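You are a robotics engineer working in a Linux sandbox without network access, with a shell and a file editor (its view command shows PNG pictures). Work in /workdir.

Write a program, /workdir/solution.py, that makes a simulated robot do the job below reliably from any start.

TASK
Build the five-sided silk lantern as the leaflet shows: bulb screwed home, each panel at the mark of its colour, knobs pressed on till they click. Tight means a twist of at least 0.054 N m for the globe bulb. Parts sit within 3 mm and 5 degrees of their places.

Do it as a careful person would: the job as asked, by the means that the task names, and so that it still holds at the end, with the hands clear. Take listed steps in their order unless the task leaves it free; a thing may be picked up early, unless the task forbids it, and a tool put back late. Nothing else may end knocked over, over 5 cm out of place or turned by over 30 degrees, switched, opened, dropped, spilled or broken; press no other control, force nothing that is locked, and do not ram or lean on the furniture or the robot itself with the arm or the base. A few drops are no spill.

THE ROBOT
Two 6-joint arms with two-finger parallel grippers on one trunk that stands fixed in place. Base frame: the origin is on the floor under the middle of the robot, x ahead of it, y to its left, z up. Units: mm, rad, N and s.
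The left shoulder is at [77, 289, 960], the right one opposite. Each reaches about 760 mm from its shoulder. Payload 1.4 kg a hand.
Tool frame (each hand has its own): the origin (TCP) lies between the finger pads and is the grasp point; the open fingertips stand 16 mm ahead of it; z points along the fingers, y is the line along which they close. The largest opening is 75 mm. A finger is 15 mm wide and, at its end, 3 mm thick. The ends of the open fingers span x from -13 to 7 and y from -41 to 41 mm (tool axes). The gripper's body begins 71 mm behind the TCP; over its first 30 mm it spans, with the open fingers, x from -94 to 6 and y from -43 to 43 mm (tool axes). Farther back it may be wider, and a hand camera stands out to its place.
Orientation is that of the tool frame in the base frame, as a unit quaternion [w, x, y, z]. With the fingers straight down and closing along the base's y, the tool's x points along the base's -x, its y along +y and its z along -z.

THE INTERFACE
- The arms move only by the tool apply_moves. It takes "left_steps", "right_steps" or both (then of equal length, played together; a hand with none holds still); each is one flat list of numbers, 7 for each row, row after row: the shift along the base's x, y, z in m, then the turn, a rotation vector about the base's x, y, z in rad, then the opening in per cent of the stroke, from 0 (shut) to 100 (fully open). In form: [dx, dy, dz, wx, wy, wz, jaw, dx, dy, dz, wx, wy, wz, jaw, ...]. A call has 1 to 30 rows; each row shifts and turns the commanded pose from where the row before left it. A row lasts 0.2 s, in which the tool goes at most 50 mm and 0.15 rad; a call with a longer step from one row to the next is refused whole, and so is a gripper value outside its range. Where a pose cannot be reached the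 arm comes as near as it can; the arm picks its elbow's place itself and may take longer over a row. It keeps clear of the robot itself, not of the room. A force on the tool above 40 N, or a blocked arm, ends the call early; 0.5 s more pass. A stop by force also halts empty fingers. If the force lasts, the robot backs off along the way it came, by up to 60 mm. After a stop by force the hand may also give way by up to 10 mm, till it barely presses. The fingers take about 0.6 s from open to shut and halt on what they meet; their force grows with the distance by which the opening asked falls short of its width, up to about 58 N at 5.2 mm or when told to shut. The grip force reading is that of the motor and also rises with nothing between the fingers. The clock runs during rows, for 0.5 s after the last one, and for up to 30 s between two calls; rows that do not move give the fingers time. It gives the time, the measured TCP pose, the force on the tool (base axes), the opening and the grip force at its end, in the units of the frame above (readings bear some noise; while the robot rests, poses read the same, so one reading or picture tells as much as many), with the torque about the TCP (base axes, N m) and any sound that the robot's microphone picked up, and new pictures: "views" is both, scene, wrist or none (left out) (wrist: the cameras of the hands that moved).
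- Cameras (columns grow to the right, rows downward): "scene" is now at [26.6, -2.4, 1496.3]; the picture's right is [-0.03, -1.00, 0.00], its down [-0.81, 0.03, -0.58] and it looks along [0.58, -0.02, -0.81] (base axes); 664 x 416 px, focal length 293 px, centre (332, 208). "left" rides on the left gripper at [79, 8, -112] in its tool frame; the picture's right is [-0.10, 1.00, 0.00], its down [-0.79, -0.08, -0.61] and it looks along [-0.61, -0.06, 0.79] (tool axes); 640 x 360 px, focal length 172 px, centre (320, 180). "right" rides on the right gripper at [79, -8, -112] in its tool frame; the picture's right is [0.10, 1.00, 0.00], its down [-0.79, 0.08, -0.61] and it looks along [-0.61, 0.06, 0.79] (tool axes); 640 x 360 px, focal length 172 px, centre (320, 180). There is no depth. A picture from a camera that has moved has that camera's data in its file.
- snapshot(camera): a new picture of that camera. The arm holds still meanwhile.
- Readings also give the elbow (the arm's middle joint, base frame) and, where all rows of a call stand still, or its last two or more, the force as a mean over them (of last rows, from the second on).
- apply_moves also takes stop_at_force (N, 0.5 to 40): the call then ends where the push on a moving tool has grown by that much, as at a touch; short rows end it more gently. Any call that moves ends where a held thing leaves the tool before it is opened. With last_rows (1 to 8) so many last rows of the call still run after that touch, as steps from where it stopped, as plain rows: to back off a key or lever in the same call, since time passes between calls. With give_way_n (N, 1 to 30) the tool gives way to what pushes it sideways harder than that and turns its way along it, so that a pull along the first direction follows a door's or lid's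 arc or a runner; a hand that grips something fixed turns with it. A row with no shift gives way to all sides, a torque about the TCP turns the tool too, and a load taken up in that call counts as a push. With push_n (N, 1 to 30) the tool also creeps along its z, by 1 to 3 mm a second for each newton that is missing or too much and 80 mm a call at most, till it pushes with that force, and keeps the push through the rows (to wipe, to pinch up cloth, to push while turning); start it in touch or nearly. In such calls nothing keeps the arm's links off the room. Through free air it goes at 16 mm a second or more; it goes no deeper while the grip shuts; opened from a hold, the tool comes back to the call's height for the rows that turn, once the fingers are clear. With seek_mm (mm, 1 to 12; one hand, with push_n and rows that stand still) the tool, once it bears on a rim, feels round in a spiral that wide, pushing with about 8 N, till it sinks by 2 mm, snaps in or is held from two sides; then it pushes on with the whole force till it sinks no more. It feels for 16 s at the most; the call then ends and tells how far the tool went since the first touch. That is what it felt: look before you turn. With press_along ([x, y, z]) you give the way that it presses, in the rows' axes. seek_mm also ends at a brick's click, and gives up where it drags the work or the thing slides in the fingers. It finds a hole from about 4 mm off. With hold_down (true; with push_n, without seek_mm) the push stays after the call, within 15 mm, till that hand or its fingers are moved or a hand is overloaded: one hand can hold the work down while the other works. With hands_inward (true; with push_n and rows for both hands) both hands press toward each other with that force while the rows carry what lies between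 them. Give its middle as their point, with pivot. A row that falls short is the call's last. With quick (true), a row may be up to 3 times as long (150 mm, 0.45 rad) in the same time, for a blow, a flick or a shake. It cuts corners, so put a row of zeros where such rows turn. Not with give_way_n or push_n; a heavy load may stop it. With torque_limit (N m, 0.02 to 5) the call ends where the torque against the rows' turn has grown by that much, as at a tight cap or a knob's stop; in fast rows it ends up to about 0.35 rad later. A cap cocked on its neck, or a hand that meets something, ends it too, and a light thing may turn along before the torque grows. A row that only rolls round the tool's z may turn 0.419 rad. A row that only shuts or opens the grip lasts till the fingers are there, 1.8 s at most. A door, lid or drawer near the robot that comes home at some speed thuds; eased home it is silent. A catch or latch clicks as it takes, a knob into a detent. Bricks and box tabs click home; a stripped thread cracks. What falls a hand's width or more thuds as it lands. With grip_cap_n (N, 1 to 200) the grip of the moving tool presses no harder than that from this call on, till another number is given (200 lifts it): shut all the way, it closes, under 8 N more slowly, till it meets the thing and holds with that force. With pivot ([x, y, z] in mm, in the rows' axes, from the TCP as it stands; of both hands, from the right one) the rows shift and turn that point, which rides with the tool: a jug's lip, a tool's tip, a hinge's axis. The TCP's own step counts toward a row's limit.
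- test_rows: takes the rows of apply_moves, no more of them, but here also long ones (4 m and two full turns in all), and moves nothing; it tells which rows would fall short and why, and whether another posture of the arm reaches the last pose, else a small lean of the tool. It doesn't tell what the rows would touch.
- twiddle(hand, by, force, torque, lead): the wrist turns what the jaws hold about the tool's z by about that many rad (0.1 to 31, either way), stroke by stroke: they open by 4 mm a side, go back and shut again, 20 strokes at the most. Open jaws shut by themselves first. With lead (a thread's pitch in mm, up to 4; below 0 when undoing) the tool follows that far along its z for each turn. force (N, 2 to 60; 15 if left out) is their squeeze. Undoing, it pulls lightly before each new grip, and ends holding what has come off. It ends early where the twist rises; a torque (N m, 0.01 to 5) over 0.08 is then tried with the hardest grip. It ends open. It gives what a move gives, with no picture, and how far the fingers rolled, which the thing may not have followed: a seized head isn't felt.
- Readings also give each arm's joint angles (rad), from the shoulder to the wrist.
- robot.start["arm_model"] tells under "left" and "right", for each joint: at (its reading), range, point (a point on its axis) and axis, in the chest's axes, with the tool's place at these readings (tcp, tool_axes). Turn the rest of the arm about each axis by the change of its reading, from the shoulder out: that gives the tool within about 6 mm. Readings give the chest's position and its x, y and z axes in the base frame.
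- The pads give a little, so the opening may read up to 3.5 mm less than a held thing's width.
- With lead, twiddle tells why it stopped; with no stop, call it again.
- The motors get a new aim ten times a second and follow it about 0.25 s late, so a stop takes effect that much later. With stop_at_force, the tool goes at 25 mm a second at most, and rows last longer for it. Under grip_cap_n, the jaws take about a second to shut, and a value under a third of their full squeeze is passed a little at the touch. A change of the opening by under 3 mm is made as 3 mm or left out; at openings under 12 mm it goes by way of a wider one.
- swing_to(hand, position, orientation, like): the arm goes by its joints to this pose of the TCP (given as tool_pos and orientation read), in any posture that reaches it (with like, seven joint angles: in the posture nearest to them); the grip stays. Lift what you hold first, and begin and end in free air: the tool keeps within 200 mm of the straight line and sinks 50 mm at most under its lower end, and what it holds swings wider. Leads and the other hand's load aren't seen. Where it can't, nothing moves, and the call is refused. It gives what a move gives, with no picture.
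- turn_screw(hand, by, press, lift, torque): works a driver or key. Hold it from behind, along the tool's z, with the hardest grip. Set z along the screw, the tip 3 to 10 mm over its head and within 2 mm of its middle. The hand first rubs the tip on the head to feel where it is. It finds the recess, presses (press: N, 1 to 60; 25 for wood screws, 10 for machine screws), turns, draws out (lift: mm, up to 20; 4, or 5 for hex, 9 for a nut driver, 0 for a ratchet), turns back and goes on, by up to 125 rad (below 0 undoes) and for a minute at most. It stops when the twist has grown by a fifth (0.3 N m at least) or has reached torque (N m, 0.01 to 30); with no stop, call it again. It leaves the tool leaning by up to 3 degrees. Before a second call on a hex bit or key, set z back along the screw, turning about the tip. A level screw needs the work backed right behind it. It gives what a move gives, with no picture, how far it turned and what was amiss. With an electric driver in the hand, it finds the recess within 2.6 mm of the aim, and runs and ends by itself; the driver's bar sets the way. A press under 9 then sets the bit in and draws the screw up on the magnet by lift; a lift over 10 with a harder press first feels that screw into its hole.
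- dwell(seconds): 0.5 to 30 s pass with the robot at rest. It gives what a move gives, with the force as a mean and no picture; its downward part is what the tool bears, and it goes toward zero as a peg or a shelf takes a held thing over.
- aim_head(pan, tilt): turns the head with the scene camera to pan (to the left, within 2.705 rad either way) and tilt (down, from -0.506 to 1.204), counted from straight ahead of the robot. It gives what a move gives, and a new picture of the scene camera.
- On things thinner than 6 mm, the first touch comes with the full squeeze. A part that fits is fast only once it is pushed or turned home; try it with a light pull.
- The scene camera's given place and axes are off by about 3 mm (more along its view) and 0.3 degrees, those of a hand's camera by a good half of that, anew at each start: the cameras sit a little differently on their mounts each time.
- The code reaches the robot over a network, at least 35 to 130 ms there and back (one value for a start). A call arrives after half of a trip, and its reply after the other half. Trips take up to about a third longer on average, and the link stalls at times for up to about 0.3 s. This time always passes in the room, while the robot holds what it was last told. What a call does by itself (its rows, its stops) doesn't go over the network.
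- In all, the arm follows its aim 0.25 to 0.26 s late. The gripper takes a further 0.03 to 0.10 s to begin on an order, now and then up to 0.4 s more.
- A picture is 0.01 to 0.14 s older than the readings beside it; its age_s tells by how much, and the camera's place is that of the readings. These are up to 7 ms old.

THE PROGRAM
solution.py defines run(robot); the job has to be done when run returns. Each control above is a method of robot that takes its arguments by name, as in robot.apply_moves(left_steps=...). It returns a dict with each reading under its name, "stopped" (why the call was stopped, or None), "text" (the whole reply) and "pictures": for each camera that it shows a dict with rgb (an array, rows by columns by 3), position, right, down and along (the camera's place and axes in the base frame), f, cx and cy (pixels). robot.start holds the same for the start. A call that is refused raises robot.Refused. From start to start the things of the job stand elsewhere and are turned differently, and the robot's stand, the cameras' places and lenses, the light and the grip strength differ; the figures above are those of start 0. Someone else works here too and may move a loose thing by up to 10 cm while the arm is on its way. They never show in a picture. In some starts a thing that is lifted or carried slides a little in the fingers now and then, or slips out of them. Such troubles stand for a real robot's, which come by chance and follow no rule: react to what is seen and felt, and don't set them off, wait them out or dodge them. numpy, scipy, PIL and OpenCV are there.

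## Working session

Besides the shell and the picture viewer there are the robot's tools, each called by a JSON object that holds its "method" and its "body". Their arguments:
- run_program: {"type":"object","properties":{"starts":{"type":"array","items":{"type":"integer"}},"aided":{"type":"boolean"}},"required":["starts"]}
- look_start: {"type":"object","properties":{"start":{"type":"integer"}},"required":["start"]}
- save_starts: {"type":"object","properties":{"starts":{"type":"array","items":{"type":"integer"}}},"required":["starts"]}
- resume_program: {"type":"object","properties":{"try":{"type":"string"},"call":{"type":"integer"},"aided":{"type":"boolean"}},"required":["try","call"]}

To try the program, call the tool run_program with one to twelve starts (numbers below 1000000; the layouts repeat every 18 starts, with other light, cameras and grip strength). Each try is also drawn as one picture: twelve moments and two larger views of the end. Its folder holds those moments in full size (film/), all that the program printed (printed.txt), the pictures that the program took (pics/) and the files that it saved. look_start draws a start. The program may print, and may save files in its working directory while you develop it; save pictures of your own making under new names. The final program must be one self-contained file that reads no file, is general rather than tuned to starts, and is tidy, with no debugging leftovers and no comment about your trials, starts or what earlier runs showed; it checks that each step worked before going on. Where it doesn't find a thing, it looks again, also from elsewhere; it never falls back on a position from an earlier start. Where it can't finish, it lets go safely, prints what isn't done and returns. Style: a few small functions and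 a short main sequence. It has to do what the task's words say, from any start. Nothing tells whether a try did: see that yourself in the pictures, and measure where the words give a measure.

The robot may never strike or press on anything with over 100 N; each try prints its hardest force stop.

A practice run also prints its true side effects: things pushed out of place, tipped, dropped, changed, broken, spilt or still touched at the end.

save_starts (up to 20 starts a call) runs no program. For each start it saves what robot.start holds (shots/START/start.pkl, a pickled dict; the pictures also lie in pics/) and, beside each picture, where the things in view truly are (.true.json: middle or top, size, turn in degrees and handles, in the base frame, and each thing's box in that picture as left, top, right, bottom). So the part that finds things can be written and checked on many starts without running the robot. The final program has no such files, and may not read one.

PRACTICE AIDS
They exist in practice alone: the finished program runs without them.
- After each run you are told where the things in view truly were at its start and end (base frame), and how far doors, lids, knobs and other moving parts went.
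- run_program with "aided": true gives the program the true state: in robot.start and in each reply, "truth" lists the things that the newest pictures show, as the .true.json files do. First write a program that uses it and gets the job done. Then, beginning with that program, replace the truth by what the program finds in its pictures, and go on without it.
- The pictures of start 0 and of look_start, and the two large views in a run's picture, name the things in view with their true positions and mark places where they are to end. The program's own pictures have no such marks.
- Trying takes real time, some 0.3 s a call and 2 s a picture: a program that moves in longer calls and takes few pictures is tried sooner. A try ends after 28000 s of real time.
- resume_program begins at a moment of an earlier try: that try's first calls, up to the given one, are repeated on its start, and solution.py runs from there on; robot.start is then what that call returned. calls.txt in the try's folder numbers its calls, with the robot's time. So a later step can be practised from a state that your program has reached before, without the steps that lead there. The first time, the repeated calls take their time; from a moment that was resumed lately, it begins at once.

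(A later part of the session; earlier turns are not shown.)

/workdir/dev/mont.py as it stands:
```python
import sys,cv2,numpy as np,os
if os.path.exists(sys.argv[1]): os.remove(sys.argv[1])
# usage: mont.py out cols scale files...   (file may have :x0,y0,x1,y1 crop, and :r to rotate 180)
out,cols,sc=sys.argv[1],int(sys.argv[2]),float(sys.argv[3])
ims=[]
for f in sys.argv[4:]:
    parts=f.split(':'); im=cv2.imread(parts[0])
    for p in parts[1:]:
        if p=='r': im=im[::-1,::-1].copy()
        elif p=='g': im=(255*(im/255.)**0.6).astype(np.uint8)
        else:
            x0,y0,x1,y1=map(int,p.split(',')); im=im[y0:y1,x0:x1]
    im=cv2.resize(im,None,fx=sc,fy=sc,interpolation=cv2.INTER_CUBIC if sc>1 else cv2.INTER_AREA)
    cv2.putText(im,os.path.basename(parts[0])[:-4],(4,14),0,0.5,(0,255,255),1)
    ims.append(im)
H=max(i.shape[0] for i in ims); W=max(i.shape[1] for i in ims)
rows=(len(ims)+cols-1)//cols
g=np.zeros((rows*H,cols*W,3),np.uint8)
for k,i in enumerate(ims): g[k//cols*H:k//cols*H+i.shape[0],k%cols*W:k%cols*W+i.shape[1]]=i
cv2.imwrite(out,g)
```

```bash
cd /workdir; cat src/p1_geom.py src/p2_vision.py
```

```text
import itertools
import math

import cv2
import numpy as np
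from scipy.spatial import ConvexHull
from scipy.spatial.transform import Rotation

# ---------------------------------------------------------------- geometry (mm, rad, 4x4 poses)

rad = math.radians
FIFTH = 2 * math.pi / 5
UP = np.array([0.0, 0.0, 1.0])


def shift(x=0.0, y=0.0, z=0.0):
    pose = np.eye(4)
    pose[:3, 3] = x, y, z
    return pose


def turn(axis, angle):
    """Turn about x, y or z (0, 1, 2); an array of angles gives an array of poses."""
    i, j = (axis + 1) % 3, (axis + 2) % 3
    pose = np.tile(np.eye(4), np.shape(angle) + (1, 1))
    pose[..., i, i] = pose[..., j, j] = np.cos(angle)
    pose[..., j, i] = np.sin(angle)
    pose[..., i, j] = -np.sin(angle)
    return pose


def inv(pose):
    return np.linalg.inv(pose)


def place(pose, points):
    return np.asarray(points) @ np.swapaxes(pose[..., :3, :3], -1, -2) + (
        pose[..., None, :3, 3] if np.ndim(points) > 1 else pose[..., :3, 3])


def nudged(pose, twist):
    """The pose shifted by twist[:3] and turned about its own origin by twist[3:], in outer axes."""
    out = pose.copy()
    out[:3, :3] = Rotation.from_rotvec(twist[3:]).as_matrix() @ pose[:3, :3]
    out[:3, 3] += twist[:3]
    return out


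def twist_to(a, b):
    return np.r_[b[:3, 3] - a[:3, 3], Rotation.from_matrix(b[:3, :3] @ a[:3, :3].T).as_rotvec()]


def raised(pose, height):
    return shift(z=height) @ pose


def unit(v):
    return v / np.maximum(np.linalg.norm(v, axis=-1, keepdims=True), 1e-9)


def heading(v):
    return math.atan2(v[1], v[0])


def wrapped(angle, period=2 * math.pi):
    return (angle + period / 2) % period - period / 2


def upright(point, yaw=0.0):
    return shift(*point) @ turn(2, yaw)


def along(direction):
    """A turn that takes z to the direction by the shortest way."""
    azimuth = heading(direction)
    return turn(2, azimuth) @ turn(1, math.atan2(math.hypot(*direction[:2]), direction[2])) @ turn(2, -azimuth)


def polygon(count, radius, z=0.0):
    angles = 2 * math.pi * np.arange(count) / count
    return np.c_[radius * np.cos(angles), radius * np.sin(angles), np.full(count, z)]


def rectangle(xs, ys, z=0.0):
    return np.array([[xs[0], ys[0], z], [xs[1], ys[0], z], [xs[1], ys[1], z], [xs[0], ys[1], z]], float)


def box_corners(xs, ys, zs):
    return np.array(list(itertools.product(xs, ys, zs)), float)


# ---------------------------------------------------------------- arm kinematics

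JOINTS = [0, 1, 3, 4, 5, 6]
LIMITS = np.array([[-2.58, -1.53, 0.45, -1.535, 0.04, -2.059], [3.01, 2.05, 3.05, 1.535, 3.1, 2.059]])
UPPER_ARM, FOREARM, WRIST_DROP = 264.0, (245.0, 60.0), 74.0
TOOL = turn(1, math.pi) @ shift(44.0, 0.0, 166.3)


def hand_pose(point, yaw, lean=0.0):
    """Tool pose with the fingers down and the camera behind; lean tips the fingers towards yaw."""
    return upright(point, yaw) @ turn(1, math.pi - lean)


def shoulder(side):
    return np.array([60.0, 300.0 * side, 960.0])


def links(side, q):
    """Frames of the six joints and of the tool; side is +1 for left, and q may be an array of postures."""
    q = np.moveaxis(np.asarray(q), -1, 0)
    steps = [shift(*shoulder(side)) @ turn(2, -side * q[0]),
             shift(x=20) @ turn(1, q[1]),
             shift(z=UPPER_ARM) @ turn(1, q[2] - math.pi / 2),
             shift(FOREARM[0], 0, FOREARM[1]) @ turn(1, q[3] - math.pi / 2),
             shift(z=-WRIST_DROP) @ turn(0, side * (q[4] - math.pi / 2)),
             turn(2, side * q[5]), TOOL]
    return list(itertools.accumulate(steps, np.matmul))


def forward(side, q):
    return links(side, q)[-1]


def jacobian(side, q):
    *frames, tool = links(side, q)
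    axes = [f[:3, k] * s for f, k, s in zip(frames, (2, 1, 1, 1, 0, 2), (-side, 1, 1, 1, side, side))]
    return np.array([np.r_[np.cross(a, tool[:3, 3] - f[:3, 3]), a] for a, f in zip(axes, frames)]).T


def inverse(side, pose):
    """Joint angles for a tool pose (or an array of them); the arm is stretched where it is too far."""
    wrist = pose @ inv(TOOL)
    x, y, z = np.moveaxis(wrist[..., :3, 3] - shoulder(side), -1, 0)
    azimuth = np.arctan2(y, x)
    m = turn(2, -azimuth) @ wrist
    pitch = np.arctan2(m[..., 0, 2], m[..., 2, 2])
    out, up = np.hypot(x, y) - 20 + WRIST_DROP * np.sin(pitch), z + WRIST_DROP * np.cos(pitch)
    fore = math.hypot(*FOREARM)
    bend = np.arccos(np.clip((out ** 2 + up ** 2 - UPPER_ARM ** 2 - fore ** 2) / (2 * UPPER_ARM * fore), -1, 1))
    q2 = np.arctan2(out, up) - np.arctan2(fore * np.sin(bend), UPPER_ARM + fore * np.cos(bend))
    q3 = bend + heading(FOREARM)
    return np.stack([-side * azimuth, q2, q3, pitch + math.pi - q2 - q3,
                     math.pi / 2 - side * np.arcsin(np.clip(m[..., 1, 2], -1, 1)),
                     side * np.arctan2(m[..., 1, 0], m[..., 1, 1])], -1)


def leeway(q):
    """How far the posture is from the nearest joint limit."""
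    return np.minimum(q - LIMITS[0], LIMITS[1] - q).min(-1)


# ---------------------------------------------------------------- pictures

# Hue and its spread (degrees), then the ranges of saturation and brightness, all from log(RGB).
MATERIALS = {
    "wood": (61, 11, 0.33, 1.1, 3.6, 9.0),
    "walnut": (50, 13, 0.3, 1.4, 2.6, 4.5),
    "brass": (74, 10, 0.75, 9.0, 3.0, 9.0),
    "white": (0, 999, -1.0, 0.26, 4.9, 9.0),
    "black": (0, 999, -1.0, 0.4, 0.0, 3.9),
    "table": (125, 45, -1.0, 0.25, 3.8, 5.2),
    "red": (30, 11, 0.6, 9.0, 2.8, 9.0),
    "yellow": (82, 8, 0.6, 9.0, 3.5, 9.0),
    "green": (135, 22, 0.3, 9.0, 2.8, 9.0),
    "blue": (255, 18, 0.35, 9.0, 2.6, 9.0),
    "purple": (303, 18, 0.35, 9.0, 2.6, 9.0),
}
COLOURS = ("red", "yellow", "green", "blue", "purple")
LAYER = {name: k for k, name in enumerate(MATERIALS)}


def within(value, low, high, soft):
    return np.clip(np.minimum(value - low, high - value) / soft + 0.5, 0, 1)


def tones(rgb):
    r, g, b = np.moveaxis(np.log(rgb + 8), -1, 0)
    warm, sunny = r - g, (r + g - 2 * b) / math.sqrt(3)
    return np.degrees(np.arctan2(sunny, warm)), np.hypot(warm, sunny), (r + g + b) / 3


class Picture:
    """A camera picture with its pose and, for each material, a map of how much a pixel looks like it."""

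    def __init__(self, data):
        self.rgb = np.asarray(data["rgb"], np.float32)
        self.focal, self.centre = data["f"], np.array([data["cx"], data["cy"]]) - 0.5
        self.pose = shift(*data["position"])
        self.pose[:3, :3] = Rotation.from_matrix(np.c_[data["right"], data["down"], data["along"]]).as_matrix()
        hue, saturation, brightness = tones(cv2.GaussianBlur(self.rgb, (0, 0), 0.5))
        self.maps = np.array([np.exp(-0.5 * (wrapped(hue - h, 360) / spread) ** 2)
                              * within(saturation, s0, s1, 0.16) * within(brightness, b0, b1, 0.4)
                              for h, spread, s0, s1, b0, b1 in MATERIALS.values()], np.float32)
        self.maps[:, [0, -1]] = self.maps[:, :, [0, -1]] = 0

    @property
    def eye(self):
        return self.pose[:3, 3]

    def pixels(self, points):
        local = (points - self.eye) @ self.pose[:3, :3]
        return local[..., :2] / np.maximum(local[..., 2:], 1.0) * self.focal + self.centre

    def on_level(self, pixel, z):
        ray = self.pose[:3, :3] @ np.r_[(pixel - self.centre) / self.focal, 1.0]
        return self.eye + ray * (z - self.eye[2]) / ray[2]

    def contains(self, pixels):
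        return np.all((pixels > 3) & (pixels < np.array(self.rgb.shape[1::-1]) - 4), -1)

    def likeness(self, layer, pixels):
        height, width = self.maps.shape[1:]
        u, v = np.moveaxis(pixels + 0.5, -1, 0)
        return self.maps[layer, v.clip(0, height - 1).astype(int), u.clip(0, width - 1).astype(int)]

    def outward(self, points, tangents):
        """Pixels of edge points, and the edges' normals there, pointing away from the material."""
        pixels = self.pixels(points)
        along = unit(self.pixels(points + 0.1 * tangents) - pixels)
        return pixels, np.stack([-along[..., 1], along[..., 0]], -1)

    def find_edges(self, pixels, normals, layers, reach):
        """Offsets along the normals to the nearest steps out of each material, and their quality."""
        steps = np.arange(-reach - 2, reach + 2.01, 0.5)
        line = pixels[:, None] + steps[:, None] * normals[:, None]
        beside = (normals[:, ::-1] * [0.7, -0.7])[:, None]
        profile = sum(cv2.remap(self.rgb, (line + k * beside).astype(np.float32), None, cv2.INTER_CUBIC,
                                borderMode=cv2.BORDER_REPLICATE) for k in (-1, 0, 1)) / 3
        like = self.likeness(layers[:, None], line)
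        slope = np.linalg.norm(profile[:, 2:] - profile[:, :-2], axis=2)
        before, peak, after = slope[:, 1:-3], slope[:, 2:-2], slope[:, 3:-1]
        quality = ((peak >= before) & (peak >= after) & (peak > 5)) * peak / (peak + 15) \
            * like[:, :-6] * (1.25 - like[:, 6:]) * np.exp(-0.5 * (steps[3:-3] / reach) ** 2)
        rows, best = np.arange(len(pixels)), quality.argmax(1)
        a, b, c = before[rows, best], peak[rows, best], after[rows, best]
        return steps[3:-3][best] + 0.25 * (a - c) / np.minimum(a - 2 * b + c, -1e-6), quality[rows, best]


# ---------------------------------------------------------------- shapes, and fitting them to pictures

def hidden(points, eye, solids):
    """Which points have a convex solid between them and the eye."""
    mask = np.zeros(len(points), bool)
    for planes in solids:
        start = points @ planes[:, :3].T + planes[:, 3]
        rate = (eye - points) @ planes[:, :3].T
        cross = -start / np.where(np.abs(rate) < 1e-9, 1e-9, rate)
        enter = np.where(rate <= -1e-9, cross, 0).max(1)
        mask |= np.maximum(enter, 0) < np.where(rate > -1e-9, cross, 1).min(1)
    return mask


class Shape:
    """The edges that a thing shows, each with its material on the left, and the convex bodies that it is made of.

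    A plain thing is of one material throughout, so that only its silhouette shows."""

    def __init__(self, plain=False):
        self.plain, self.edges, self.cones, self.balls, self.bodies, self.corners = plain, [], [], [], [], []

    def face(self, corners, material, step=3.0, cut_out=False, sides=None):
        """A flat face, counter-clockwise from outside; cut_out makes it a patch within that material."""
        corners = np.asarray(corners, float)
        normal = unit(np.cross(corners - corners.mean(0), np.roll(corners, -1, 0) - corners.mean(0)).sum(0))
        for k in range(len(corners)) if sides is None else sides:
            a, b = corners[k], corners[(k + 1) % len(corners)]
            for part in np.linspace(0, 1, max(1, round(np.linalg.norm(b - a) / step)) + 2)[1:-1]:
                self.edges.append([*(a + part * (b - a)), *unit(a - b if cut_out else b - a), *normal, LAYER[material]])
        return self

    def prism(self, outline, height, material, step=3.0):
        low, high = np.asarray(outline, float), np.asarray(outline) + height * UP
        for k in range(len(low)):
            self.face([low[k - 1], low[k], high[k], high[k - 1]], material, step)
        return self.face(high, material, step).face(low[::-1], material, step).body(np.r_[low, high])

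    def rim(self, z, radius, material, count=24):
        """The lower end of a cylinder's wall."""
        for x, y, _ in polygon(count, 1.0):
            self.edges.append([radius * x, radius * y, z, -y, x, 0, x, y, 0, LAYER[material]])
        return self

    def cone(self, low, high, material, step=3.0):
        """A wall turned about z, between two (height, radius) pairs."""
        slope = (high[1] - low[1]) / (high[0] - low[0])
        for z, r in np.linspace(low, high, round((high[0] - low[0]) / step) + 3)[1:-1]:
            self.cones.append([z, r, slope, LAYER[material]])
        return self.turned(low, high)

    def ball(self, z, radius, material):
        self.balls.append((z * UP, radius, LAYER[material]))
        return self.turned(*[(z + radius * math.sin(a), radius * math.cos(a)) for a in np.linspace(-1.3, 1.3, 5)])

    def turned(self, *profile):
        return self.body(np.vstack([polygon(10, r, z) for z, r in profile]))

    def body(self, corners):
        self.bodies.append(np.unique(ConvexHull(corners).equations.round(5), axis=0))
        self.corners.extend(corners)
        return self

    def solids(self, pose, grow=0.0):
        """The bodies, each as its bounding planes."""
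        back = inv(pose)
        return [planes @ back - [0, 0, 0, grow] for planes in self.bodies]

    def outline(self, pose, eye, others=()):
        """Points, tangents and materials of the edges that can be seen from the eye."""
        local = place(inv(pose), eye)
        edges = np.reshape(self.edges, (-1, 10))
        facing = (unit(local - edges[:, :3]) * edges[:, 6:9]).sum(1) > (0.0 if self.plain else 0.1)
        parts = [edges[facing][:, [0, 1, 2, 3, 4, 5, 9]]]
        z, r, slope, layer = np.reshape(self.cones, (-1, 4)).T
        cosine = (r + slope * (local[2] - z)) / math.hypot(*local[:2])
        for angle in heading(local) + np.arccos(cosine.clip(-1, 1)) * [[-1], [1]]:
            normals = np.c_[np.cos(angle), np.sin(angle), -slope]
            points = np.c_[r[:, None] * normals[:, :2], z]
            parts.append(np.c_[points, unit(np.cross(local - points, normals)), layer][np.abs(cosine) < 1])
        for centre, radius, layer in self.balls:
            sine = min(radius / np.linalg.norm(local - centre), 1.0)
            normals = polygon(40, math.sqrt(1 - sine ** 2), sine) @ along(local - centre)[:3, :3].T
            points = centre + radius * normals
            parts.append(np.c_[points, unit(np.cross(local - points, normals)), np.full(40, layer)])
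        found = np.vstack(parts)
        points, tangents = place(pose, found[:, :3]), found[:, 3:6] @ pose[:3, :3].T
        behind = points + 200 * self.plain * unit(points - eye)
        seen = ~hidden(behind, eye, self.solids(pose, -0.2)) & ~hidden(points, eye, others)
        return points[seen], tangents[seen], found[seen, 6].astype(int)


def search(picture, shape, poses, offsets, others=(), gap=2.0, most=120):
    """The best of the given poses, each tried at every offset, by how well its outline parts the materials."""
    outlines = [shape.outline(pose, picture.eye, others) for pose in poses]
    longest = max(8, *(len(outline[0]) for outline in outlines))
    best = (-1.0, poses[0])
    for pose, outline in zip(poses, outlines):
        stride = longest // most + 1
        points, tangents, layers = (values[::stride] for values in outline)
        pixels, normals = picture.outward(points + offsets[:, None], tangents)
        scores = (picture.likeness(layers, pixels - gap * normals)
                  - picture.likeness(layers, pixels + gap * normals)).sum(1) * stride / longest
        if scores.max() > best[0]:
            best = scores.max(), shift(*offsets[scores.argmax()]) @ pose
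    return best


def grid(reach, step, heights=(0.0,)):
    ticks = np.arange(-(reach // step), reach // step + 1) * step
    return box_corners(ticks, ticks, heights)


def spread(sigmas, axes=None):
    """Covariance of a twist from its standard deviations (mm and degrees) along the axes of a pose."""
    root = np.diag(np.r_[sigmas[:3], np.radians(sigmas[3:])])
    if axes is not None:
        root = np.kron(np.eye(2), axes[:3, :3]) @ root
    return root @ root.T


class Fit:
    """A shape's pose fitted to the edges in some (picture, hiding solids) views, held near an expected pose."""
    EDGE_NOISE = 0.5

    def __init__(self, views, shape, expected, covariance, start=None, reaches=(5, 4, 3, 2, 1.5)):
        self.pose = expected if start is None else start
        prior = np.linalg.inv(covariance)
        for reach in reaches:
            rows, gaps, quality = map(np.concatenate, zip(*(self.measure(*view, shape, reach) for view in views)))
            step, off = np.zeros(6), twist_to(self.pose, expected)
            for _ in range(5):
                misfit = gaps - rows @ step
                weights = (quality > 0.08) / (1 + (misfit / (0.3 * reach)) ** 2) ** 2 / self.EDGE_NOISE ** 2
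                self.information = rows.T * weights @ rows
                step = np.linalg.solve(self.information + prior, rows.T @ (weights * gaps) + prior @ off)
            self.pose = nudged(self.pose, step)
        self.covariance = np.linalg.inv(self.information + prior)
        self.count = int(((quality > 0.08) & (np.abs(misfit) < 0.6)).sum())
        self.share = self.count / max(len(gaps), 20)

    def measure(self, picture, others, shape, reach):
        points, tangents, layers = shape.outline(self.pose, picture.eye, others)
        pixels, normals = picture.outward(points, tangents)
        keep = picture.contains(pixels)
        if not keep.any():
            return np.zeros((0, 6)), np.zeros(0), np.zeros(0)
        points, pixels, normals = points[keep], pixels[keep], normals[keep]
        depth = (points - picture.eye) @ picture.pose[:3, 2]
        pull = np.c_[normals * picture.focal, -((pixels - picture.centre) * normals).sum(1)] / depth[:, None]
        pull = pull @ picture.pose[:3, :3].T
        rows = np.c_[pull, np.cross(points - self.pose[:3, 3], pull)]
        return (rows, *picture.find_edges(pixels, normals, layers[keep], reach))
```

```bash
cd /workdir; cat src/p3_parts.py src/p4_arm.py dev/x0.py dev/util.py dev/mk.sh dev/pics.py
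```

```text
# ---------------------------------------------------------------- the parts (origins on their undersides)

DECK, SOCKET_TOP, HOLE_RADIUS = 34.2, 60.0, 73.0
KEY = np.array([[-6.2, -6.3, 0], [0.2, -6.3, 0], [7.55, 0, 0], [0.2, 6.3, 0], [-6.2, 6.3, 0]])


def corner(k):
    return turn(2, k * FIFTH) @ shift(HOLE_RADIUS, 0, DECK)


def side(k):
    """Frame in the middle between posts k and k + 1, with x pointing outwards."""
    return turn(2, (k + 0.5) * FIFTH) @ shift(HOLE_RADIUS * math.cos(FIFTH / 2), 0, DECK)


def base_shape():
    shape = Shape().face(polygon(5, 95.06, DECK), "wood", 3.0)
    for k in range(5):
        mark = [[65.6, -16, DECK], [75, -16, DECK], [75, 16, DECK], [65.6, 16, DECK]]
        shape.face(place(turn(2, (k + 0.5) * FIFTH), mark), "wood", cut_out=True, sides=(0, 2, 3))
        shape.face(place(corner(k), KEY), "wood", cut_out=True)
    shape.body(np.r_[polygon(5, 95.06), polygon(5, 95.06, DECK)])
    return shape.turned((DECK, 18.5), (SOCKET_TOP + 1, 16))


def gripper_shape(opening):
    """The fingers and the body of a hand, in the tool frame."""
    shape = Shape().body(box_corners((-96, 10), (-50, 50), (-200, -68)))
    for sign in (-1, 1):
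        sections = [box_corners((back, 7), (sign * opening / 2, sign * (opening / 2 + thick)), [z])
                    for z, back, thick in ((17, -9, 3), (-10, -26, 9), (-70, -94, 26))]
        shape.body(np.vstack(sections[:2])).body(np.vstack(sections[1:]))
    return shape


BASE = base_shape()


# ---------------------------------------------------------------- the arms

STIFFNESS = np.array([80, 80, 70, 12, 12, 10]) * 1e3
SLACK = np.array([[-5, -23, -19, -10, -9, -10], [5, 23, 12, 10, 9, 10]]) * 1e-3
OFFSET_DOUBT = np.diag(np.r_[np.radians([1.5, 2.0, 2.0, 3.0, 2.5, 2.5]), 4.0, 4.0, 4.0] ** 2)
STROKE = 75.0


class Arm:
    """An arm, steered by joint angles; what its camera sees corrects the offsets of its joint readings."""

    def __init__(self, robot, name):
        self.robot, self.name, self.side = robot, name, 1 if name == "left" else -1
        self.offsets, self.doubt, self.q = np.zeros(9), OFFSET_DOUBT.copy(), None
        self.read(robot.start)
        self.aim, self.jaw = self.q, STROKE
        self.mount = inv(self.pose) @ Picture(robot.start["pictures"][name]).pose

    def read(self, reply):
        value = {key[len(self.name) + 1:]: v for key, v in reply.items() if key.startswith(self.name)}
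        q = np.array(value["joint angles"])[JOINTS]
        q += np.linalg.pinv(jacobian(self.side, q)[:3]) @ (value["tool_pos"] - forward(self.side, q)[:3, 3])
        if self.q is not None:
            moved = np.minimum(np.abs(q - self.q), 0.5)
            self.doubt += np.diag(np.r_[0.01 * moved + 0.0007, np.full(3, 2.0 * moved.max())] ** 2)
        self.q, self.opening, self.reply = q, value["opening"], reply
        self.force = np.array(value.get("mean force", value["wrist_force"]))

    @property
    def pose(self):
        return shift(*self.offsets[6:]) @ forward(self.side, self.q + self.offsets[:6])

    def posture(self, pose):
        return inverse(self.side, shift(*-self.offsets[6:]) @ pose) - self.offsets[:6]

    def play(self, aims, jaw=None, rest=1, **options):
        """Send postures as rows, split where they are too far apart, and then some rows of rest."""
        self.jaw = self.jaw if jaw is None else jaw
        aims = [self.aim, *np.clip(aims, LIMITS[0], LIMITS[1])]
        aims += aims[-1:] * rest
        rows = [[*twist * [1e-3, 1e-3, 1e-3, 1, 1, 1], self.jaw / STROKE * 100]
                for a, b in zip(aims, aims[1:]) for twist in self.steps(a, b)]
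        self.aim = aims[-1]
        for first in range(0, len(rows), 30):
            steps = {self.name + "_steps": np.ravel(rows[first:first + 30]).tolist()}
            self.read(self.robot.apply_moves(**steps, **options))
            if self.reply["stopped"] or "out of reach" in self.reply["text"]:
                self.aim = self.q
                return

    def steps(self, a, b):
        for count in itertools.count(1):
            poses = forward(self.side, np.linspace(a, b, count + 1))
            twists = np.array([twist_to(*pair) for pair in zip(poses, poses[1:])])
            if np.all(np.linalg.norm(twists.reshape(-1, 2, 3), axis=2) < [48, 0.14]):
                return twists

    def swing(self, q):
        """Go to a posture in a way that also tells the robot afresh where it is meant to be."""
        pose = forward(self.side, q)
        x, y, z, w = Rotation.from_matrix(pose[:3, :3]).as_quat()
        self.read(self.robot.swing_to(hand=self.name, position=pose[:3, 3].tolist(), orientation=[w, x, y, z],
                                      like=np.insert(q, 2, 0.0).tolist()))
        self.aim = q

    def follow(self, postures, **options):
        """Pass through the postures, leading each joint by as much as its friction holds it back."""
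        aims, lead, last = [], self.aim - self.q, self.q
        for q in postures:
            step = q - last
            lead = np.where(step > 3e-4, np.maximum(lead, 0.9 * SLACK[1]),
                            np.where(step < -3e-4, np.minimum(lead, 0.9 * SLACK[0]), lead))
            lead = np.clip(lead, 1.5 * SLACK[0], 1.5 * SLACK[1])
            aims.append(q + lead)
            last = q
        self.play(aims, **options)

    def glide(self, goal, step=15.0, **options):
        """Move the tool along a straight line."""
        start = self.pose
        twist = twist_to(start, goal)
        count = int(max(np.linalg.norm(twist[:3]), 250 * np.linalg.norm(twist[3:])) / step) + 1
        self.follow([self.posture(nudged(start, twist * (k + 1) / count)) for k in range(count)], **options)

    def settle(self, goal, within=0.6, tip=np.zeros(3), tries=6):
        """Repeat small corrections until a point that rides with the tool is where the goal has it."""
        for _ in range(tries):
            miss = twist_to(self.pose @ shift(*tip), goal @ shift(*tip))
            if np.linalg.norm(miss[:3]) < within and np.linalg.norm(miss[3:]) < 0.012 * within / 0.6:
                return True
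            self.follow([self.posture(goal)])
        return False

    def grip(self, opening, **options):
        self.play([self.aim], jaw=opening, rest=4, **options)

    def look(self):
        """A picture from the hand's camera, with the solids of the hand that block its view."""
        picture = Picture(self.robot.snapshot(camera=self.name)["pictures"][self.name])
        picture.pose = self.pose @ self.mount
        return picture, gripper_shape(self.opening).solids(self.pose, 1.0)

    def sway(self, point):
        """How a change of the joint offsets moves a frame at this point that rides with the tool."""
        rates = np.c_[jacobian(self.side, self.q + self.offsets[:6]), np.eye(6, 3)]
        return np.r_[rates[:3] + np.cross(rates[3:].T, point - self.pose[:3, 3]).T, rates[3:]]

    def learn(self, fit, expected, covariance):
        """Share a fit's surprise between the thing's pose, which is returned, and the joint offsets."""
        sway = self.sway(expected[:3, 3])
        total = covariance + sway @ self.doubt @ sway.T
        surprise = np.linalg.solve(total, twist_to(expected, fit.pose))
        gain = self.doubt @ sway.T @ np.linalg.inv(total)
        before = self.pose
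        self.offsets = self.offsets - self.doubt @ sway.T @ surprise
        self.doubt = self.doubt - gain @ (total - fit.covariance) @ gain.T
        return self.pose @ inv(before) @ fit.pose


# ---- experiment helpers
import pickle
np.set_printoptions(precision=2,suppress=True,linewidth=200)
LOG=[]
DEG=np.array([1,1,1,57.3,57.3,57.3])
class Rec:
    """robot wrapper that logs"""
    def __init__(s,robot): s._r=robot; s.start=robot.start; s.Refused=robot.Refused; s.n=0; s.last=robot.start; s.truth=robot.start.get('truth'); LOG.append(dict(robot.start,call='start'))
    def __getattr__(s,k):
        f=getattr(s._r,k)
        def g(**kw):
            r=f(**kw); s.n+=1; s.last=r
            if r.get('truth'): s.truth=r['truth']
            LOG.append(dict(r,call=k,kw=kw))
            extra=[l for l in r['text'].split('\n') if l and not l.startswith(('time','left_','right_','chest','head','left joints','right joints'))]
            if r.get('stopped') or (extra and k!='snapshot'): print('  [%d %s]'%(s.n,k),r.get('stopped') or '',*extra)
            return r
        return g
def note(arm,tag,goal=None,tip=np.zeros(3)):
    LOG[-1].setdefault('notes',[]).append((tag,arm.name,arm.pose,arm.offsets.copy(),arm.aim.copy()))
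    print(arm.robot.n,arm.name[0],tag,'p',arm.pose[:3,3].round(1),'' if goal is None else twist_to(goal@shift(*tip),arm.pose@shift(*tip))*DEG,'F',arm.force.round(1),'o',arm.opening)
def shot(arm,tag=''):
    v=arm.look(); LOG[-1]['cam']=v[0].pose; LOG[-1]['tool']=arm.pose; LOG[-1]['tag']=tag; LOG[-1]['arm']=arm.name; return v
def things(T,name): return [t for t in T if name in t['name']]
def truth_base(t): return upright(t['centre'],rad(t['yaw']+90))@shift(-10.13,0,-30)
def save(): pickle.dump(LOG,open('log.pkl','wb'))
def see_base(arm,B,cov=None,reach=24,angles=(-6,-3,0,3,6),others=()):
    cov=spread([.3,.3,.3,.1,.1,.2]) if cov is None else cov
    pic,occ=shot(arm,'base'); occ=occ+list(others)
    sc,P=search(pic,BASE,[B@turn(2,rad(a)) for a in angles],grid(reach,3),occ)
    sw=arm.sway(B[:3,3]); f=Fit([(pic,occ)],BASE,B,cov+sw@arm.doubt@sw.T,P)
    print(arm.robot.n,'base',round(sc,2),f.count,round(f.share,2),twist_to(B,f.pose)*DEG,end=' ')
    out=arm.learn(f,B,cov) if f.share>0.6 else B
    print('off',np.degrees(arm.offsets[:6]),arm.offsets[6:]); return out
def joint_go(arm,goal,**kw):
    q=arm.posture(goal); assert leeway(q)>0,(goal,q); arm.follow([q],**kw)
def guard(f):
    def run(robot):
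        try: f(Rec(robot))
        finally: save()
    return run
import sys,glob,pickle,os,json,time
_src=''.join(open(f).read() for f in sorted(glob.glob('/workdir/src/p*.py')))
exec(compile(_src,'src','exec'))
np.set_printoptions(precision=2,suppress=True,linewidth=180)
def overlay(pic,items,sc=3,box=None,gamma=0.7,rad=6):
    im=cv2.resize((255*(pic.rgb[:,:,::-1]/255.)**gamma).astype(np.uint8),None,fx=sc,fy=sc,interpolation=cv2.INTER_CUBIC)
    for k,P in enumerate(items):
        if isinstance(P,tuple): P=P[0].outline(P[1],pic.eye,P[2] if len(P)>2 else ())[0]
        for u in pic.pixels(np.array(P,float).reshape(-1,3)):
            if np.all(np.abs(u)<5000): cv2.circle(im,tuple(((u+.5)*sc*8-4).astype(int)),rad,[(0,255,0),(0,0,255),(255,255,0),(255,0,255)][k%4],-1,cv2.LINE_AA,3)
    if box is not None: box=[int(max(b,0)) for b in box]; im=im[box[1]*sc:box[3]*sc,box[0]*sc:box[2]*sc]
    return im
def sheet(ims,cols,name='/workdir/tmp/a.png'):
    H=max(i.shape[0] for i in ims); W=max(i.shape[1] for i in ims); rows=(len(ims)+cols-1)//cols
    g=np.zeros((rows*H,cols*W,3),np.uint8)
    for k,i in enumerate(ims): g[k//cols*H:k//cols*H+i.shape[0],k%cols*W:k%cols*W+i.shape[1]]=i
    cv2.imwrite(name,g)
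def load(n):
    return pickle.load(open(glob.glob(f'/workdir/runs/{int(n):03d}_*/log.pkl')[0],'rb'))
def truth_base(t): return upright(t['centre'],rad(t['yaw']+90))@shift(-10.13,0,-30)
def shots(n):
    out=[]
    last={}
    for r in load(n):
        last.update({k:v for k,v in r.items() if k.endswith('opening')})
        if 'cam' in r:
            p=Picture(r['pictures'][r['arm']]); p.pose=r['cam']; p.r=r; p.tool=r['tool']; p.occ=gripper_shape(last[r['arm']+'_opening']).solids(r['tool'],1.0); out.append(p)
    return out
def fitparams(fn,par,views,free,reaches=(3,2,1.5,1.5,1.2,1.2),sig=(3,3,3,2,2,2),verbose=True):
    """views: list of [pic, pose, others]; poses are refitted (weak prior); par dict; free names"""
    n=len(free); exp=[v[1].copy() for v in views]
    for reach in reaches:
        H=np.eye(n)*1e-2; g=np.zeros(n); keepers=[]; tot=0; ok=0; ss=0
        S=fn(**par); Sd=[fn(**{**par,k:par[k]+1e-3}) for k in free]
        for v,e in zip(views,exp):
            pic,P,oth=v; pts,tan,lay=S.outline(P,pic.eye,oth); px,nr=pic.outward(pts,tan); keep=pic.contains(px)
            D=[]
            for s in Sd:
                p2=s.outline(P,pic.eye,oth)[0]
                if len(p2)!=len(pts):
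                    from scipy.spatial import cKDTree; p2=p2[cKDTree(p2).query(pts)[1]]
                D.append((((pic.pixels(p2)-px)*nr).sum(1)/1e-3).clip(-20,20))
            D=np.array(D).T[keep]
            f=Fit.__new__(Fit); f.pose=P; A,gap,ql=f.measure(pic,oth,S,reach)
            w=(ql>0.08)/(1+(gap/(0.4*reach))**2)**2/0.25
            pr=np.linalg.inv(spread(sig)); Hpp=A.T*w@A+pr; bp=A.T@(w*gap)+pr@twist_to(P,e); Hpd=A.T*w@D
            Hi=np.linalg.inv(Hpp); H+=D.T*w@D-Hpd.T@Hi@Hpd; g+=D.T@(w*gap)-Hpd.T@Hi@bp; keepers.append((Hi,bp,Hpd))
            good=(ql>0.08)&(np.abs(gap)<0.6); tot+=len(gap); ok+=good.sum(); ss+=(gap[good]**2).sum()
        d=np.linalg.solve(H,g)
        for k,x in zip(free,d): par[k]+=x
        for v,(Hi,bp,Hpd) in zip(views,keepers): v[1]=nudged(v[1],Hi@(bp-Hpd@d))
    if verbose: print({k:(round(float(par[k]),2),round(float(s),2)) for k,s in zip(free,np.sqrt(np.diag(np.linalg.inv(H))))},ok,tot,round((ss/max(ok,1))**.5,2))
    return par
def probe(pic,pts):
    px=pic.pixels(np.array(pts,float)).round().astype(int); return np.array(tones(cv2.blur(pic.rgb,(3,3))[px[:,1],px[:,0]])).T

if os.path.exists('/workdir/tmp/a.png'): os.remove('/workdir/tmp/a.png')
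#!/bin/bash
cd /workdir; cat src/p*.py dev/x0.py dev/$1.py > solution.py; python -c "import ast;ast.parse(open('solution.py').read())"
import sys,glob,os,subprocess
# pics.py run cols scale crop idx...   (idx into sorted wrist pictures; 'l' lists)
d=glob.glob(f'/workdir/runs/{int(sys.argv[1]):03d}_*')[0]+'/pics/'
fs=sorted([f for f in os.listdir(d) if f.endswith('png') and not f.startswith('000')],key=lambda f:int(f.split('_')[0]))
if len(sys.argv)<3: print(*[f'{i}:{f[:-4]}' for i,f in enumerate(fs)]); sys.exit()
crop=':'+sys.argv[4] if sys.argv[4]!='-' else ''
subprocess.run(['python','/workdir/dev/mont.py','/workdir/tmp/a.png',sys.argv[2],sys.argv[3]]+[d+fs[int(i)]+crop+':g' for i in sys.argv[5:]])
```

View /workdir/start0/pics/000_scene.png

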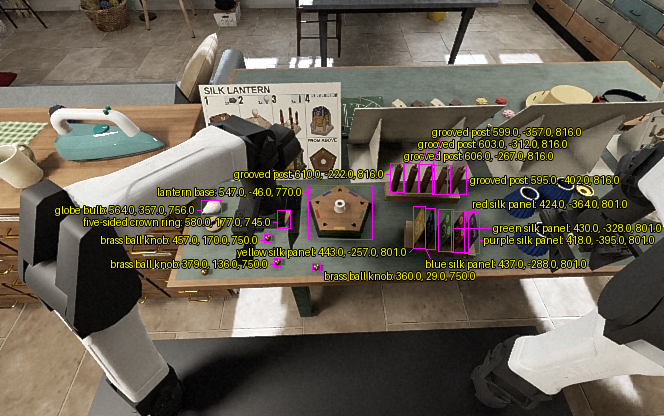

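```bash
cd /workdir; head -c 5000 tmp/layouts.txt; cat dev/e5.py dev/e6.py; ls shots/1 shots/1/pics; cat shots/1/pics/*scene.true.json | head -c 3000
```

```text
--- start 0
[312.4, 108.8, 966.6] [251.4, -480.1, 962.8] [-0.033, 0.951] [-0.0, -0.1, 959.9] 292.6 171.9 171.9
   blue silk panel [437.0, -288.0, 801.0] [74.0, 4.0, 110.0] -10.0 3 {}
   brass ball knob [360.0, 29.0, 750.0] [20.0, 20.0, 20.0] -43.0 0 {}
   brass ball knob [379.0, 136.0, 750.0] [20.0, 20.0, 20.0] -147.0 0 {}
   brass ball knob [457.0, 170.0, 750.0] [20.0, 20.0, 20.0] -114.0 0 {}
   five-sided crown ring [580.0, 177.0, 745.0] [177.0, 168.0, 10.0] -89.0 0 {}
   globe bulb [564.0, 357.0, 756.0] [41.0, 41.0, 65.0] 150.0 70 {}
   green silk panel [430.0, -328.0, 801.0] [74.0, 4.0, 110.0] -10.0 3 {}
   grooved post [595.0, -402.0, 816.0] [23.0, 23.0, 144.0] 175.0 0 {}
   grooved post [599.0, -357.0, 816.0] [23.0, 23.0, 144.0] 175.0 0 {}
   grooved post [603.0, -312.0, 816.0] [23.0, 23.0, 144.0] 175.0 0 {}
   grooved post [606.0, -267.0, 816.0] [23.0, 23.0, 144.0] 175.0 0 {}
   grooved post [610.0, -222.0, 816.0] [23.0, 23.0, 144.0] 175.0 0 {}
   lantern base [547.0, -46.0, 770.0] [202.0, 192.0, 60.0] -94.0 0 {}
   purple silk panel [418.0, -395.0, 801.0] [74.0, 4.0, 110.0] -10.0 3 {}
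   red silk panel [424.0, -364.0, 801.0] [74.0, 4.0, 110.0] -10.0 3 {}
   yellow silk panel [443.0, -257.0, 801.0] [74.0, 4.0, 110.0] -10.0 3 {}
--- start 1
[270.1, 35.8, 969.2] [331.3, -215.4, 966.3] [-0.159, 1.11] [-0.1, -0.0, 959.9] 330.7 171.9 171.9
   blue silk panel [306.0, -347.0, 801.0] [74.0, 4.0, 110.0] 12.0 3 {}
   brass ball knob [189.0, -122.0, 750.0] [20.0, 20.0, 20.0] -76.0 0 {}
   brass ball knob [236.0, 61.0, 750.0] [20.0, 20.0, 20.0] -118.0 0 {}
   brass ball knob [241.0, 152.0, 750.0] [20.0, 20.0, 20.0] -52.0 0 {}
   five-sided crown ring [386.0, 137.0, 745.0] [177.0, 168.0, 10.0] -102.0 0 {}
   globe bulb [391.0, 316.0, 756.0] [41.0, 41.0, 65.0] 115.0 70 {}
   green silk panel [314.0, -387.0, 801.0] [74.0, 4.0, 110.0] 12.0 3 {}
   grooved post [429.0, -458.0, 816.0] [23.0, 23.0, 144.0] 172.0 0 {}
   grooved post [436.0, -413.0, 816.0] [23.0, 23.0, 144.0] 172.0 0 {}
   grooved post [442.0, -369.0, 816.0] [23.0, 23.0, 144.0] 172.0 0 {}
   grooved post [449.0, -324.0, 816.0] [23.0, 23.0, 144.0] 172.0 0 {}
   grooved post [456.0, -280.0, 816.0] [23.0, 23.0, 144.0] 172.0 0 {}
   lantern base [378.0, -112.0, 770.0] [202.0, 192.0, 60.0] 84.0 0 {}
   purple silk panel [329.0, -453.0, 801.0] [74.0, 4.0, 110.0] 12.0 3 {}
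   red silk panel [322.0, -422.0, 801.0] [74.0, 4.0, 110.0] 12.0 3 {}
   yellow silk panel [299.0, -316.0, 801.0] [74.0, 4.0, 110.0] 12.0 3 {}
--- start 2
[269.5, -12.4, 968.8] [183.9, -525.8, 967.7] [-0.187, 1.047] [-0.1, -0.1, 959.9] 288.7 171.9 171.9
   blue silk panel [376.0, -417.0, 801.0] [74.0, 4.0, 110.0] 1.0 3 {}
   brass ball knob [276.0, 38.0, 750.0] [20.0, 20.0, 20.0] -139.0 0 {}
   brass ball knob [319.0, -32.0, 750.0] [20.0, 20.0, 20.0] -75.0 0 {}
   brass ball knob [333.0, 23.0, 750.0] [20.0, 20.0, 20.0] 107.0 0 {}
   five-sided crown ring [462.0, 75.0, 745.0] [177.0, 168.0, 10.0] -90.0 0 {}
   globe bulb [445.0, 250.0, 756.0] [41.0, 41.0, 65.0] 75.0 69 {}
   green silk panel [376.0, -458.0, 801.0] [74.0, 4.0, 110.0] 1.0 3 {}
   grooved post [512.0, -529.0, 816.0] [23.0, 23.0, 144.0] 180.0 0 {}
   grooved post [512.0, -484.0, 816.0] [23.0, 23.0, 144.0] 180.0 0 {}
   grooved post [512.0, -439.0, 816.0] [23.0, 23.0, 144.0] 180.0 0 {}
   grooved post [513.0, -394.0, 816.0] [23.0, 23.0, 144.0] 180.0 0 {}
   grooved post [513.0, -349.0, 816.0] [23.0, 23.0, 144.0] 180.0 0 {}
   lantern base [385.0, -187.0, 770.0] [202.0, 192.0, 60.0] -173.0 0 {}
   purple silk panel [378.0, -525.0, 801.0] [74.0, 4.0, 110.0] 1.0 3 {}
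   red silk panel [377.0, -494.0, 801.0] [74.0, 4.0, 110.0] 1.0 3 {}
   yellow silk panel [375.0, -386.0, 801.0] [74.0, 4.0, 110.0] 1.0 3 {}
--- start 3
[271.1, 30.2, 967.0] [194.4, -524.9, 1000.4] [-0.298, 0.995] [0.0, -0.1, 959.9] 263.2 171.9 171.9
   blue silk panel [310.0, -343.0, 801.0] [74.0, 4.0, 110.0] 10.0 3 {}
   brass ball knob [210.0, 63.0, 750.0] [20.0, 20.0, 20.0] -30.0 0 {}
   brass ball knob [260.0, 10.0, 750.0] [20.0, 20.0, 20.0] -53.0 0 {}
   brass ball knob [271.0, 195.0, 750.0] [20.0, 20.0, 20.0] -84.0 0 {}
   five-sided crown ring [414.0, 128.0, 745.0] [177.0, 168.0, 10.0] -86.0 0 {}
   globe bulb [302.0, 276.0, 756.0] [41.0, 41.0, 65.0] -57.0 69 {}
   green silk panel [317.0, -383.0, 801.0] [74.0, 4.0, 110.0] 10.0 3 {}
   grooved post [447.0, -340.0, 816.0] [23.0, 23.0, 144.0] -179.0 0 {}
   grooved post [448.0, -430.0, 816.0] [23.0, 23.0, 144.0] -179.0 0 {}
   grooved post [448.0, -385.0, 816.0] [23.0, 23.0, 144.0] -179.0 0 {}
   grooved post [449.0, -475.0, 816.0] [23.0, 23.0, 144.0] -179.0 0 {}
   grooved post [450.0, -520.0, 816.0] [23.0, 23.0, 144.0] -179.0 0 {}
   lantern base [353.0, -152.0, 770.0] [202.0, 192.0, 60.0] -94.0 0 {}
   purple silk panel [329.0, -450.0, 801.0] [74.0, 4.0, 110.0] 10.0 3 {}
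   red silk panel [323.0, -419.0, 801.0] [74.0, 4.0, 110.0] 10.0 3 {}
   yellow silk panel [304.0, -312.0, 801.0] [74.0, 4.0, 110.0] 10.0 3 {}
-def show(V,A,held,rolls,where=(45,0,-45),y=0):
    """V views, A holds; held = point to show in A's tool frame"""
    s=V.side; VP=hand_pose((390,y+s*60,930),rad(-20*s)); tip=place(VP,np.array(where,float)); first=True
    for roll,lean in rolls:
        H=hand_pose(tip,rad(70*s),rad(lean))@turn(2,rad(roll))@shift(*-np.array(held))
        if leeway(A.posture(H))<0.02: print('skip',roll,lean); continue
        back=shift(-10,-30*s,0)
        if first:
            joint_go(A,back@H); joint_go(V,VP@shift(y=60*s),jaw=0); V.glide(VP); first=False
        joint_go(A,back@H); A.glide(H); shot(V,'show'); A.glide(back@H)
    V.glide(VP@shift(y=60*s))
@guard
def run(robot):
    L,R=Arm(robot,'left'),Arm(robot,'right'); T=robot.truth
    B=truth_base(things(T,'base')[0])
    L.swing(L.posture(hand_pose((380,100,900),rad(-60),rad(20)))); R.swing(R.posture(hand_pose((330,-300,960),rad(20))))
    joint_go(L,hand_pose((390,-50,880),rad(-60),rad(20))); see_base(L,B)
    joint_go(L,hand_pose((370,50,850),rad(-20),rad(10))); see_base(L,B)
    joint_go(L,hand_pose((330,200,930),rad(-20)))
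    joint_go(R,hand_pose((400,-130,900),rad(20),rad(20))); see_base(R,B)
    joint_go(R,hand_pose((380,-150,880),rad(-10),rad(30))); see_base(R,B)
    joint_go(R,hand_pose((330,-250,960),rad(20)))
    # knob
    G=hand_pose((286,280,760),rad(0),rad(10))
    joint_go(L,raised(G,90),jaw=45); shot(L,'knob'); L.glide(raised(G,30)); shot(L,'knob'); L.glide(G,8); L.settle(G,1); shot(L,'knob'); L.grip(0); note(L,'knob'); shot(L,'knob held')
    L.glide(raised(G,60)); shot(L,'knob held'); joint_go(L,hand_pose((330,200,930),rad(-20)))
    show(R,L,(0,0,10),[(90,80),(-90,80),(60,90)],where=(50,0,-60),y=20)
    H=hand_pose((340,40,960),rad(-70),rad(80))@turn(2,rad(60)); joint_go(L,H); tip=place(H,np.array([0,0,10.]))
    V=hand_pose(tip+[0,0,-10],rad(100),rad(45))@shift(-20,0,-5); joint_go(R,shift(10,-70,0)@V,jaw=75); R.glide(V); shot(R,'end'); R.glide(shift(10,-70,0)@V)
    joint_go(R,hand_pose((330,-250,960),rad(20)))
    joint_go(L,hand_pose((330,200,930),rad(-20))); G=hand_pose((270,270,760),rad(0),rad(10)); joint_go(L,raised(G,50)); L.glide(G,8); L.grip(40); L.glide(raised(G,100))
    # bulb
    joint_go(L,hand_pose((400,310,850),rad(0),rad(10)),jaw=75); shot(L,'bulb')
    joint_go(L,hand_pose((400,290,830),rad(-50),rad(20))); shot(L,'bulb')
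    joint_go(L,hand_pose((400,300,830),rad(40),rad(20))); shot(L,'bulb')
    joint_go(L,hand_pose((400,170,810),rad(0),rad(20))); shot(L,'ring')
    joint_go(L,hand_pose((400,130,800),rad(-50),rad(10))); shot(L,'ring')
    joint_go(L,hand_pose((330,250,930),rad(-20)))
    # panel
    p=things(T,'yellow')[0]; G=hand_pose((*p['centre'][:2],845),rad(p['yaw']),rad(15))
    joint_go(R,hand_pose((340,-390,930),rad(12),rad(15)),jaw=25); shot(R,'panels')
    joint_go(R,hand_pose((330,-300,900),rad(-40),rad(25))); shot(R,'panels')
    joint_go(R,raised(G,50)); shot(R,'panels'); R.glide(G,8); R.settle(G,1); shot(R,'panels'); R.grip(0); note(R,'panel'); shot(R,'panel held')
    R.glide(raised(G,125)); shot(R,'panel held')
    joint_go(R,hand_pose((330,-200,970),rad(30),rad(20))); shot(R,'panel held')
    show(L,R,(-26,0,95),[(80,80),(0,70)],where=(60,0,-25),y=40)
    joint_go(L,hand_pose((330,250,930),rad(-20)))
    joint_go(R,hand_pose((330,-200,970),rad(30),rad(20))); joint_go(R,raised(G,125)); R.glide(raised(G,30)); R.settle(raised(G,30)); R.glide(raised(G,2),5); R.grip(25); R.glide(raised(G,80))
    # base
    G=hand_pose(B[:3,3]+[0,0,55],rad(20),rad(25)); joint_go(R,raised(G,130),jaw=70); R.glide(raised(G,40)); see_base(R,B); R.glide(G,8); R.settle(G,1); R.grip(0)
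    H=shift(-35,55,0)@hand_pose(G[:3,3],rad(60),rad(25)); w=jacobian(-1,R.q).T@np.array([0,0,14,0,0,0])/STIFFNESS
    R.play([R.q+w*k/4 for k in range(1,5)]); note(R,'load')
    R.play([R.posture(raised(G,8))+w]); note(R,'load')
    for k in range(1,5):
        q=R.posture(raised(nudged(G,twist_to(G,H)*k/4),8)); w=jacobian(-1,q).T@np.array([0,0,14,0,0,0])/STIFFNESS; R.play(np.linspace(R.aim,q+w,4)); note(R,'carry',H)
    shot(R); R.play(np.linspace(R.aim,R.posture(H),6)); note(R,'down',H); R.grip(70); R.glide(raised(H,100)); shot(R)
import re
@guard
def run(robot):
    L,R=Arm(robot,'left'),Arm(robot,'right'); T=robot.truth; raw=robot._r
    B=truth_base(things(T,'base')[0])
    L.swing(inverse(1,hand_pose((380,200,900),0))); R.swing(R.posture(hand_pose((330,-400,960),rad(20))))
    shown=0
    for yaw,lean in ((0,0),(0,25),(-90,0),(-110,20),(0,-25)):
      for y in (300,150,0):
        out=[]
        for z in (750,790,830,870,910,950):
            P=hand_pose((390,y,z),rad(yaw)+math.atan2(y-300,250)*(yaw==0),rad(lean)); t=twist_to(forward(1,L.aim),P)*[1e-3,1e-3,1e-3,1,1,1]
            r=raw.test_rows(left_steps=[float(v) for v in t]+[100]+[-0.009,0,0,0,0,0,100]*29)
            if shown<2: print(r['text']); shown+=1
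            m=re.search(r'row (\d+)[^;)]*?(body|limit|far|reach|self)',r['text']); ms=re.findall(r'row (\d+): the arm would meet',r['text'])
            out.append((390-9*(int(m.group(1))-1),m.group(2)) if m else None); LOG.append(dict(call='test',P=P,text=r['text']))
        print(yaw,lean,y,out)
    joint_go(L,hand_pose((330,250,930),rad(-20)))
    joint_go(R,hand_pose((400,-130,900),rad(20),rad(20))); see_base(R,B)
    G=hand_pose(B[:3,3]+[0,0,55],rad(20),rad(25)); joint_go(R,raised(G,60),jaw=70); see_base(R,B); R.glide(G,8); R.settle(G,1); R.grip(0)
    H=shift(-35,55,0)@hand_pose(G[:3,3],rad(60),rad(25)); w=jacobian(-1,R.q).T@np.array([0,0,14,0,0,0])/STIFFNESS
    R.play([R.q+w*k/4 for k in range(1,5)]); note(R,'load')
    R.play([R.posture(raised(G,8))+w]); note(R,'load')
    for k in range(1,5):
        q=R.posture(raised(nudged(G,twist_to(G,H)*k/4),8)); w=jacobian(-1,q).T@np.array([0,0,14,0,0,0])/STIFFNESS; R.play(np.linspace(R.aim,q+w,4)); note(R,'carry',H)
    shot(R); R.play(np.linspace(R.aim,R.posture(H),6)); note(R,'down',H); R.grip(70); R.glide(raised(H,100)); shot(R)
shots/1:
pics
start.pkl

shots/1/pics:
000_left.json
000_left.png
000_left.true.json
000_right.json
000_right.png
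000_right.true.json
000_scene.json
000_scene.png
000_scene.true.json
{"time_s": 0.0, "things": [{"name": "lantern base", "centre": [378.0, -112.0, 770.0], "size": [202.0, 192.0, 60.0], "yaw": 84.0, "tilt": 0, "foot_top_z": [740.0, 800.0], "box": [312, 169, 394, 242]}, {"name": "grooved post", "centre": [456.0, -280.0, 816.0], "size": [23.0, 23.0, 144.0], "yaw": 172.0, "tilt": 0, "foot_top_z": [744.0, 887.0], "box": [407, 147, 424, 170]}, {"name": "blue silk panel", "centre": [306.0, -347.0, 801.0], "size": [74.0, 4.0, 110.0], "yaw": 12.0, "tilt": 3, "foot_top_z": [746.0, 856.0], "box": [452, 184, 477, 228]}, {"name": "grooved post", "centre": [449.0, -324.0, 816.0], "size": [23.0, 23.0, 144.0], "yaw": 172.0, "tilt": 0, "foot_top_z": [744.0, 887.0], "box": [424, 150, 433, 170]}, {"name": "red silk panel", "centre": [322.0, -422.0, 801.0], "size": [74.0, 4.0, 110.0], "yaw": 12.0, "tilt": 3, "foot_top_z": [746.0, 856.0], "box": [481, 172, 510, 219]}, {"name": "grooved post", "centre": [442.0, -369.0, 816.0], "size": [23.0, 23.0, 144.0], "yaw": 172.0, "tilt": 0, "foot_top_z": [744.0, 887.0], "box": [442, 136, 465, 169]}, {"name": "yellow silk panel", "centre": [299.0, -316.0, 801.0], "size": [74.0, 4.0, 110.0], "yaw": 12.0, "tilt": 3, "foot_top_z": [746.0, 856.0], "box": [434, 187, 466, 234]}, {"name": "grooved post", "centre": [436.0, -413.0, 816.0], "size": [23.0, 23.0, 144.0], "yaw": 172.0, "tilt": 0, "foot_top_z": [744.0, 887.0], "box": [463, 135, 484, 164]}, {"name": "green silk panel", "centre": [314.0, -387.0, 801.0], "size": [74.0, 4.0, 110.0], "yaw": 12.0, "tilt": 3, "foot_top_z": [746.0, 856.0], "box": [465, 177, 496, 224]}, {"name": "grooved post", "centre": [429.0, -458.0, 816.0], "size": [23.0, 23.0, 144.0], "yaw": 172.0, "tilt": 0, "foot_top_z": [744.0, 887.0],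 "box": [477, 135, 504, 169]}, {"name": "purple silk panel", "centre": [329.0, -453.0, 801.0], "size": [74.0, 4.0, 110.0], "yaw": 12.0, "tilt": 3, "foot_top_z": [746.0, 856.0], "box": [494, 169, 520, 213]}, {"name": "five-sided crown ring", "centre": [386.0, 137.0, 745.0], "size": [177.0, 168.0, 10.0], "yaw": -102.0, "tilt": 0, "foot_top_z": [740.0, 750.0], "box": [217, 198, 288, 252]}, {"name": "globe bulb", "centre": [391.0, 316.0, 756.0], "size": [41.0, 41.0, 65.0], "yaw": 115.0, "tilt": 70, "foot_top_z": [721.0, 790.0], "box": [167, 211, 186, 238]}, {"name": "brass ball knob", "centre": [189.0, -122.0, 750.0], "size": [20.0, 20.0, 20.0], "yaw": -76.0, "tilt": 0, "foot_top_z": [740.0, 760.0], "box": [368, 274, 376, 280]}, {"name": "brass ball knob", "centre": [241.0, 152.0, 750.0], "size": [20.0, 20.0, 20.0], "yaw": -52.0, "tilt": 0, "foot_top_z": [740.0, 760.0], "box": [243, 271, 252, 280]}, {"name": "brass ball knob", "centre": [236.0, 61.0, 750.0], "size": [20.0, 20.0, 20.0], "yaw": -118.0, "tilt": 0, "foot_top_z": [740.0, 760.0], "box": [284, 267, 292, 276]}]}
```

```bash
cd /workdir; python dev/pics.py 9; python dev/pics.py 9 2 1.5 - 4 6 18 19 20 22; ls runs/009_start1 runs/009_start1/film; ls pics tmp
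```

```text
0:004_left 1:007_left 2:010_right 3:013_right 4:016_left 5:019_left 6:028_left 7:030_left 8:033_left 9:042_right 10:047_right 11:052_right 12:060_right 13:072_left 14:074_left 15:077_left 16:079_left 17:081_left 18:085_right 19:087_right 20:090_right 21:099_right 22:101_right 23:104_right 24:106_right 25:113_left 26:118_left
runs/009_start1:
calls.txt
film
film.png
log.pkl
pics
printed.txt
solution.py

runs/009_start1/film:
00_0s.png
01_12s.png
02_30s.png
03_42s.png
04_58s.png
05_69s.png
06_85s.png
07_99s.png
08_112s.png
09_127s.png
10_153s.png
11_161s.png
pics:

tmp:
a.png
all0.png
all1.png
b.png
cal.pkl
layouts.txt
par.pkl
true004.pkl
```

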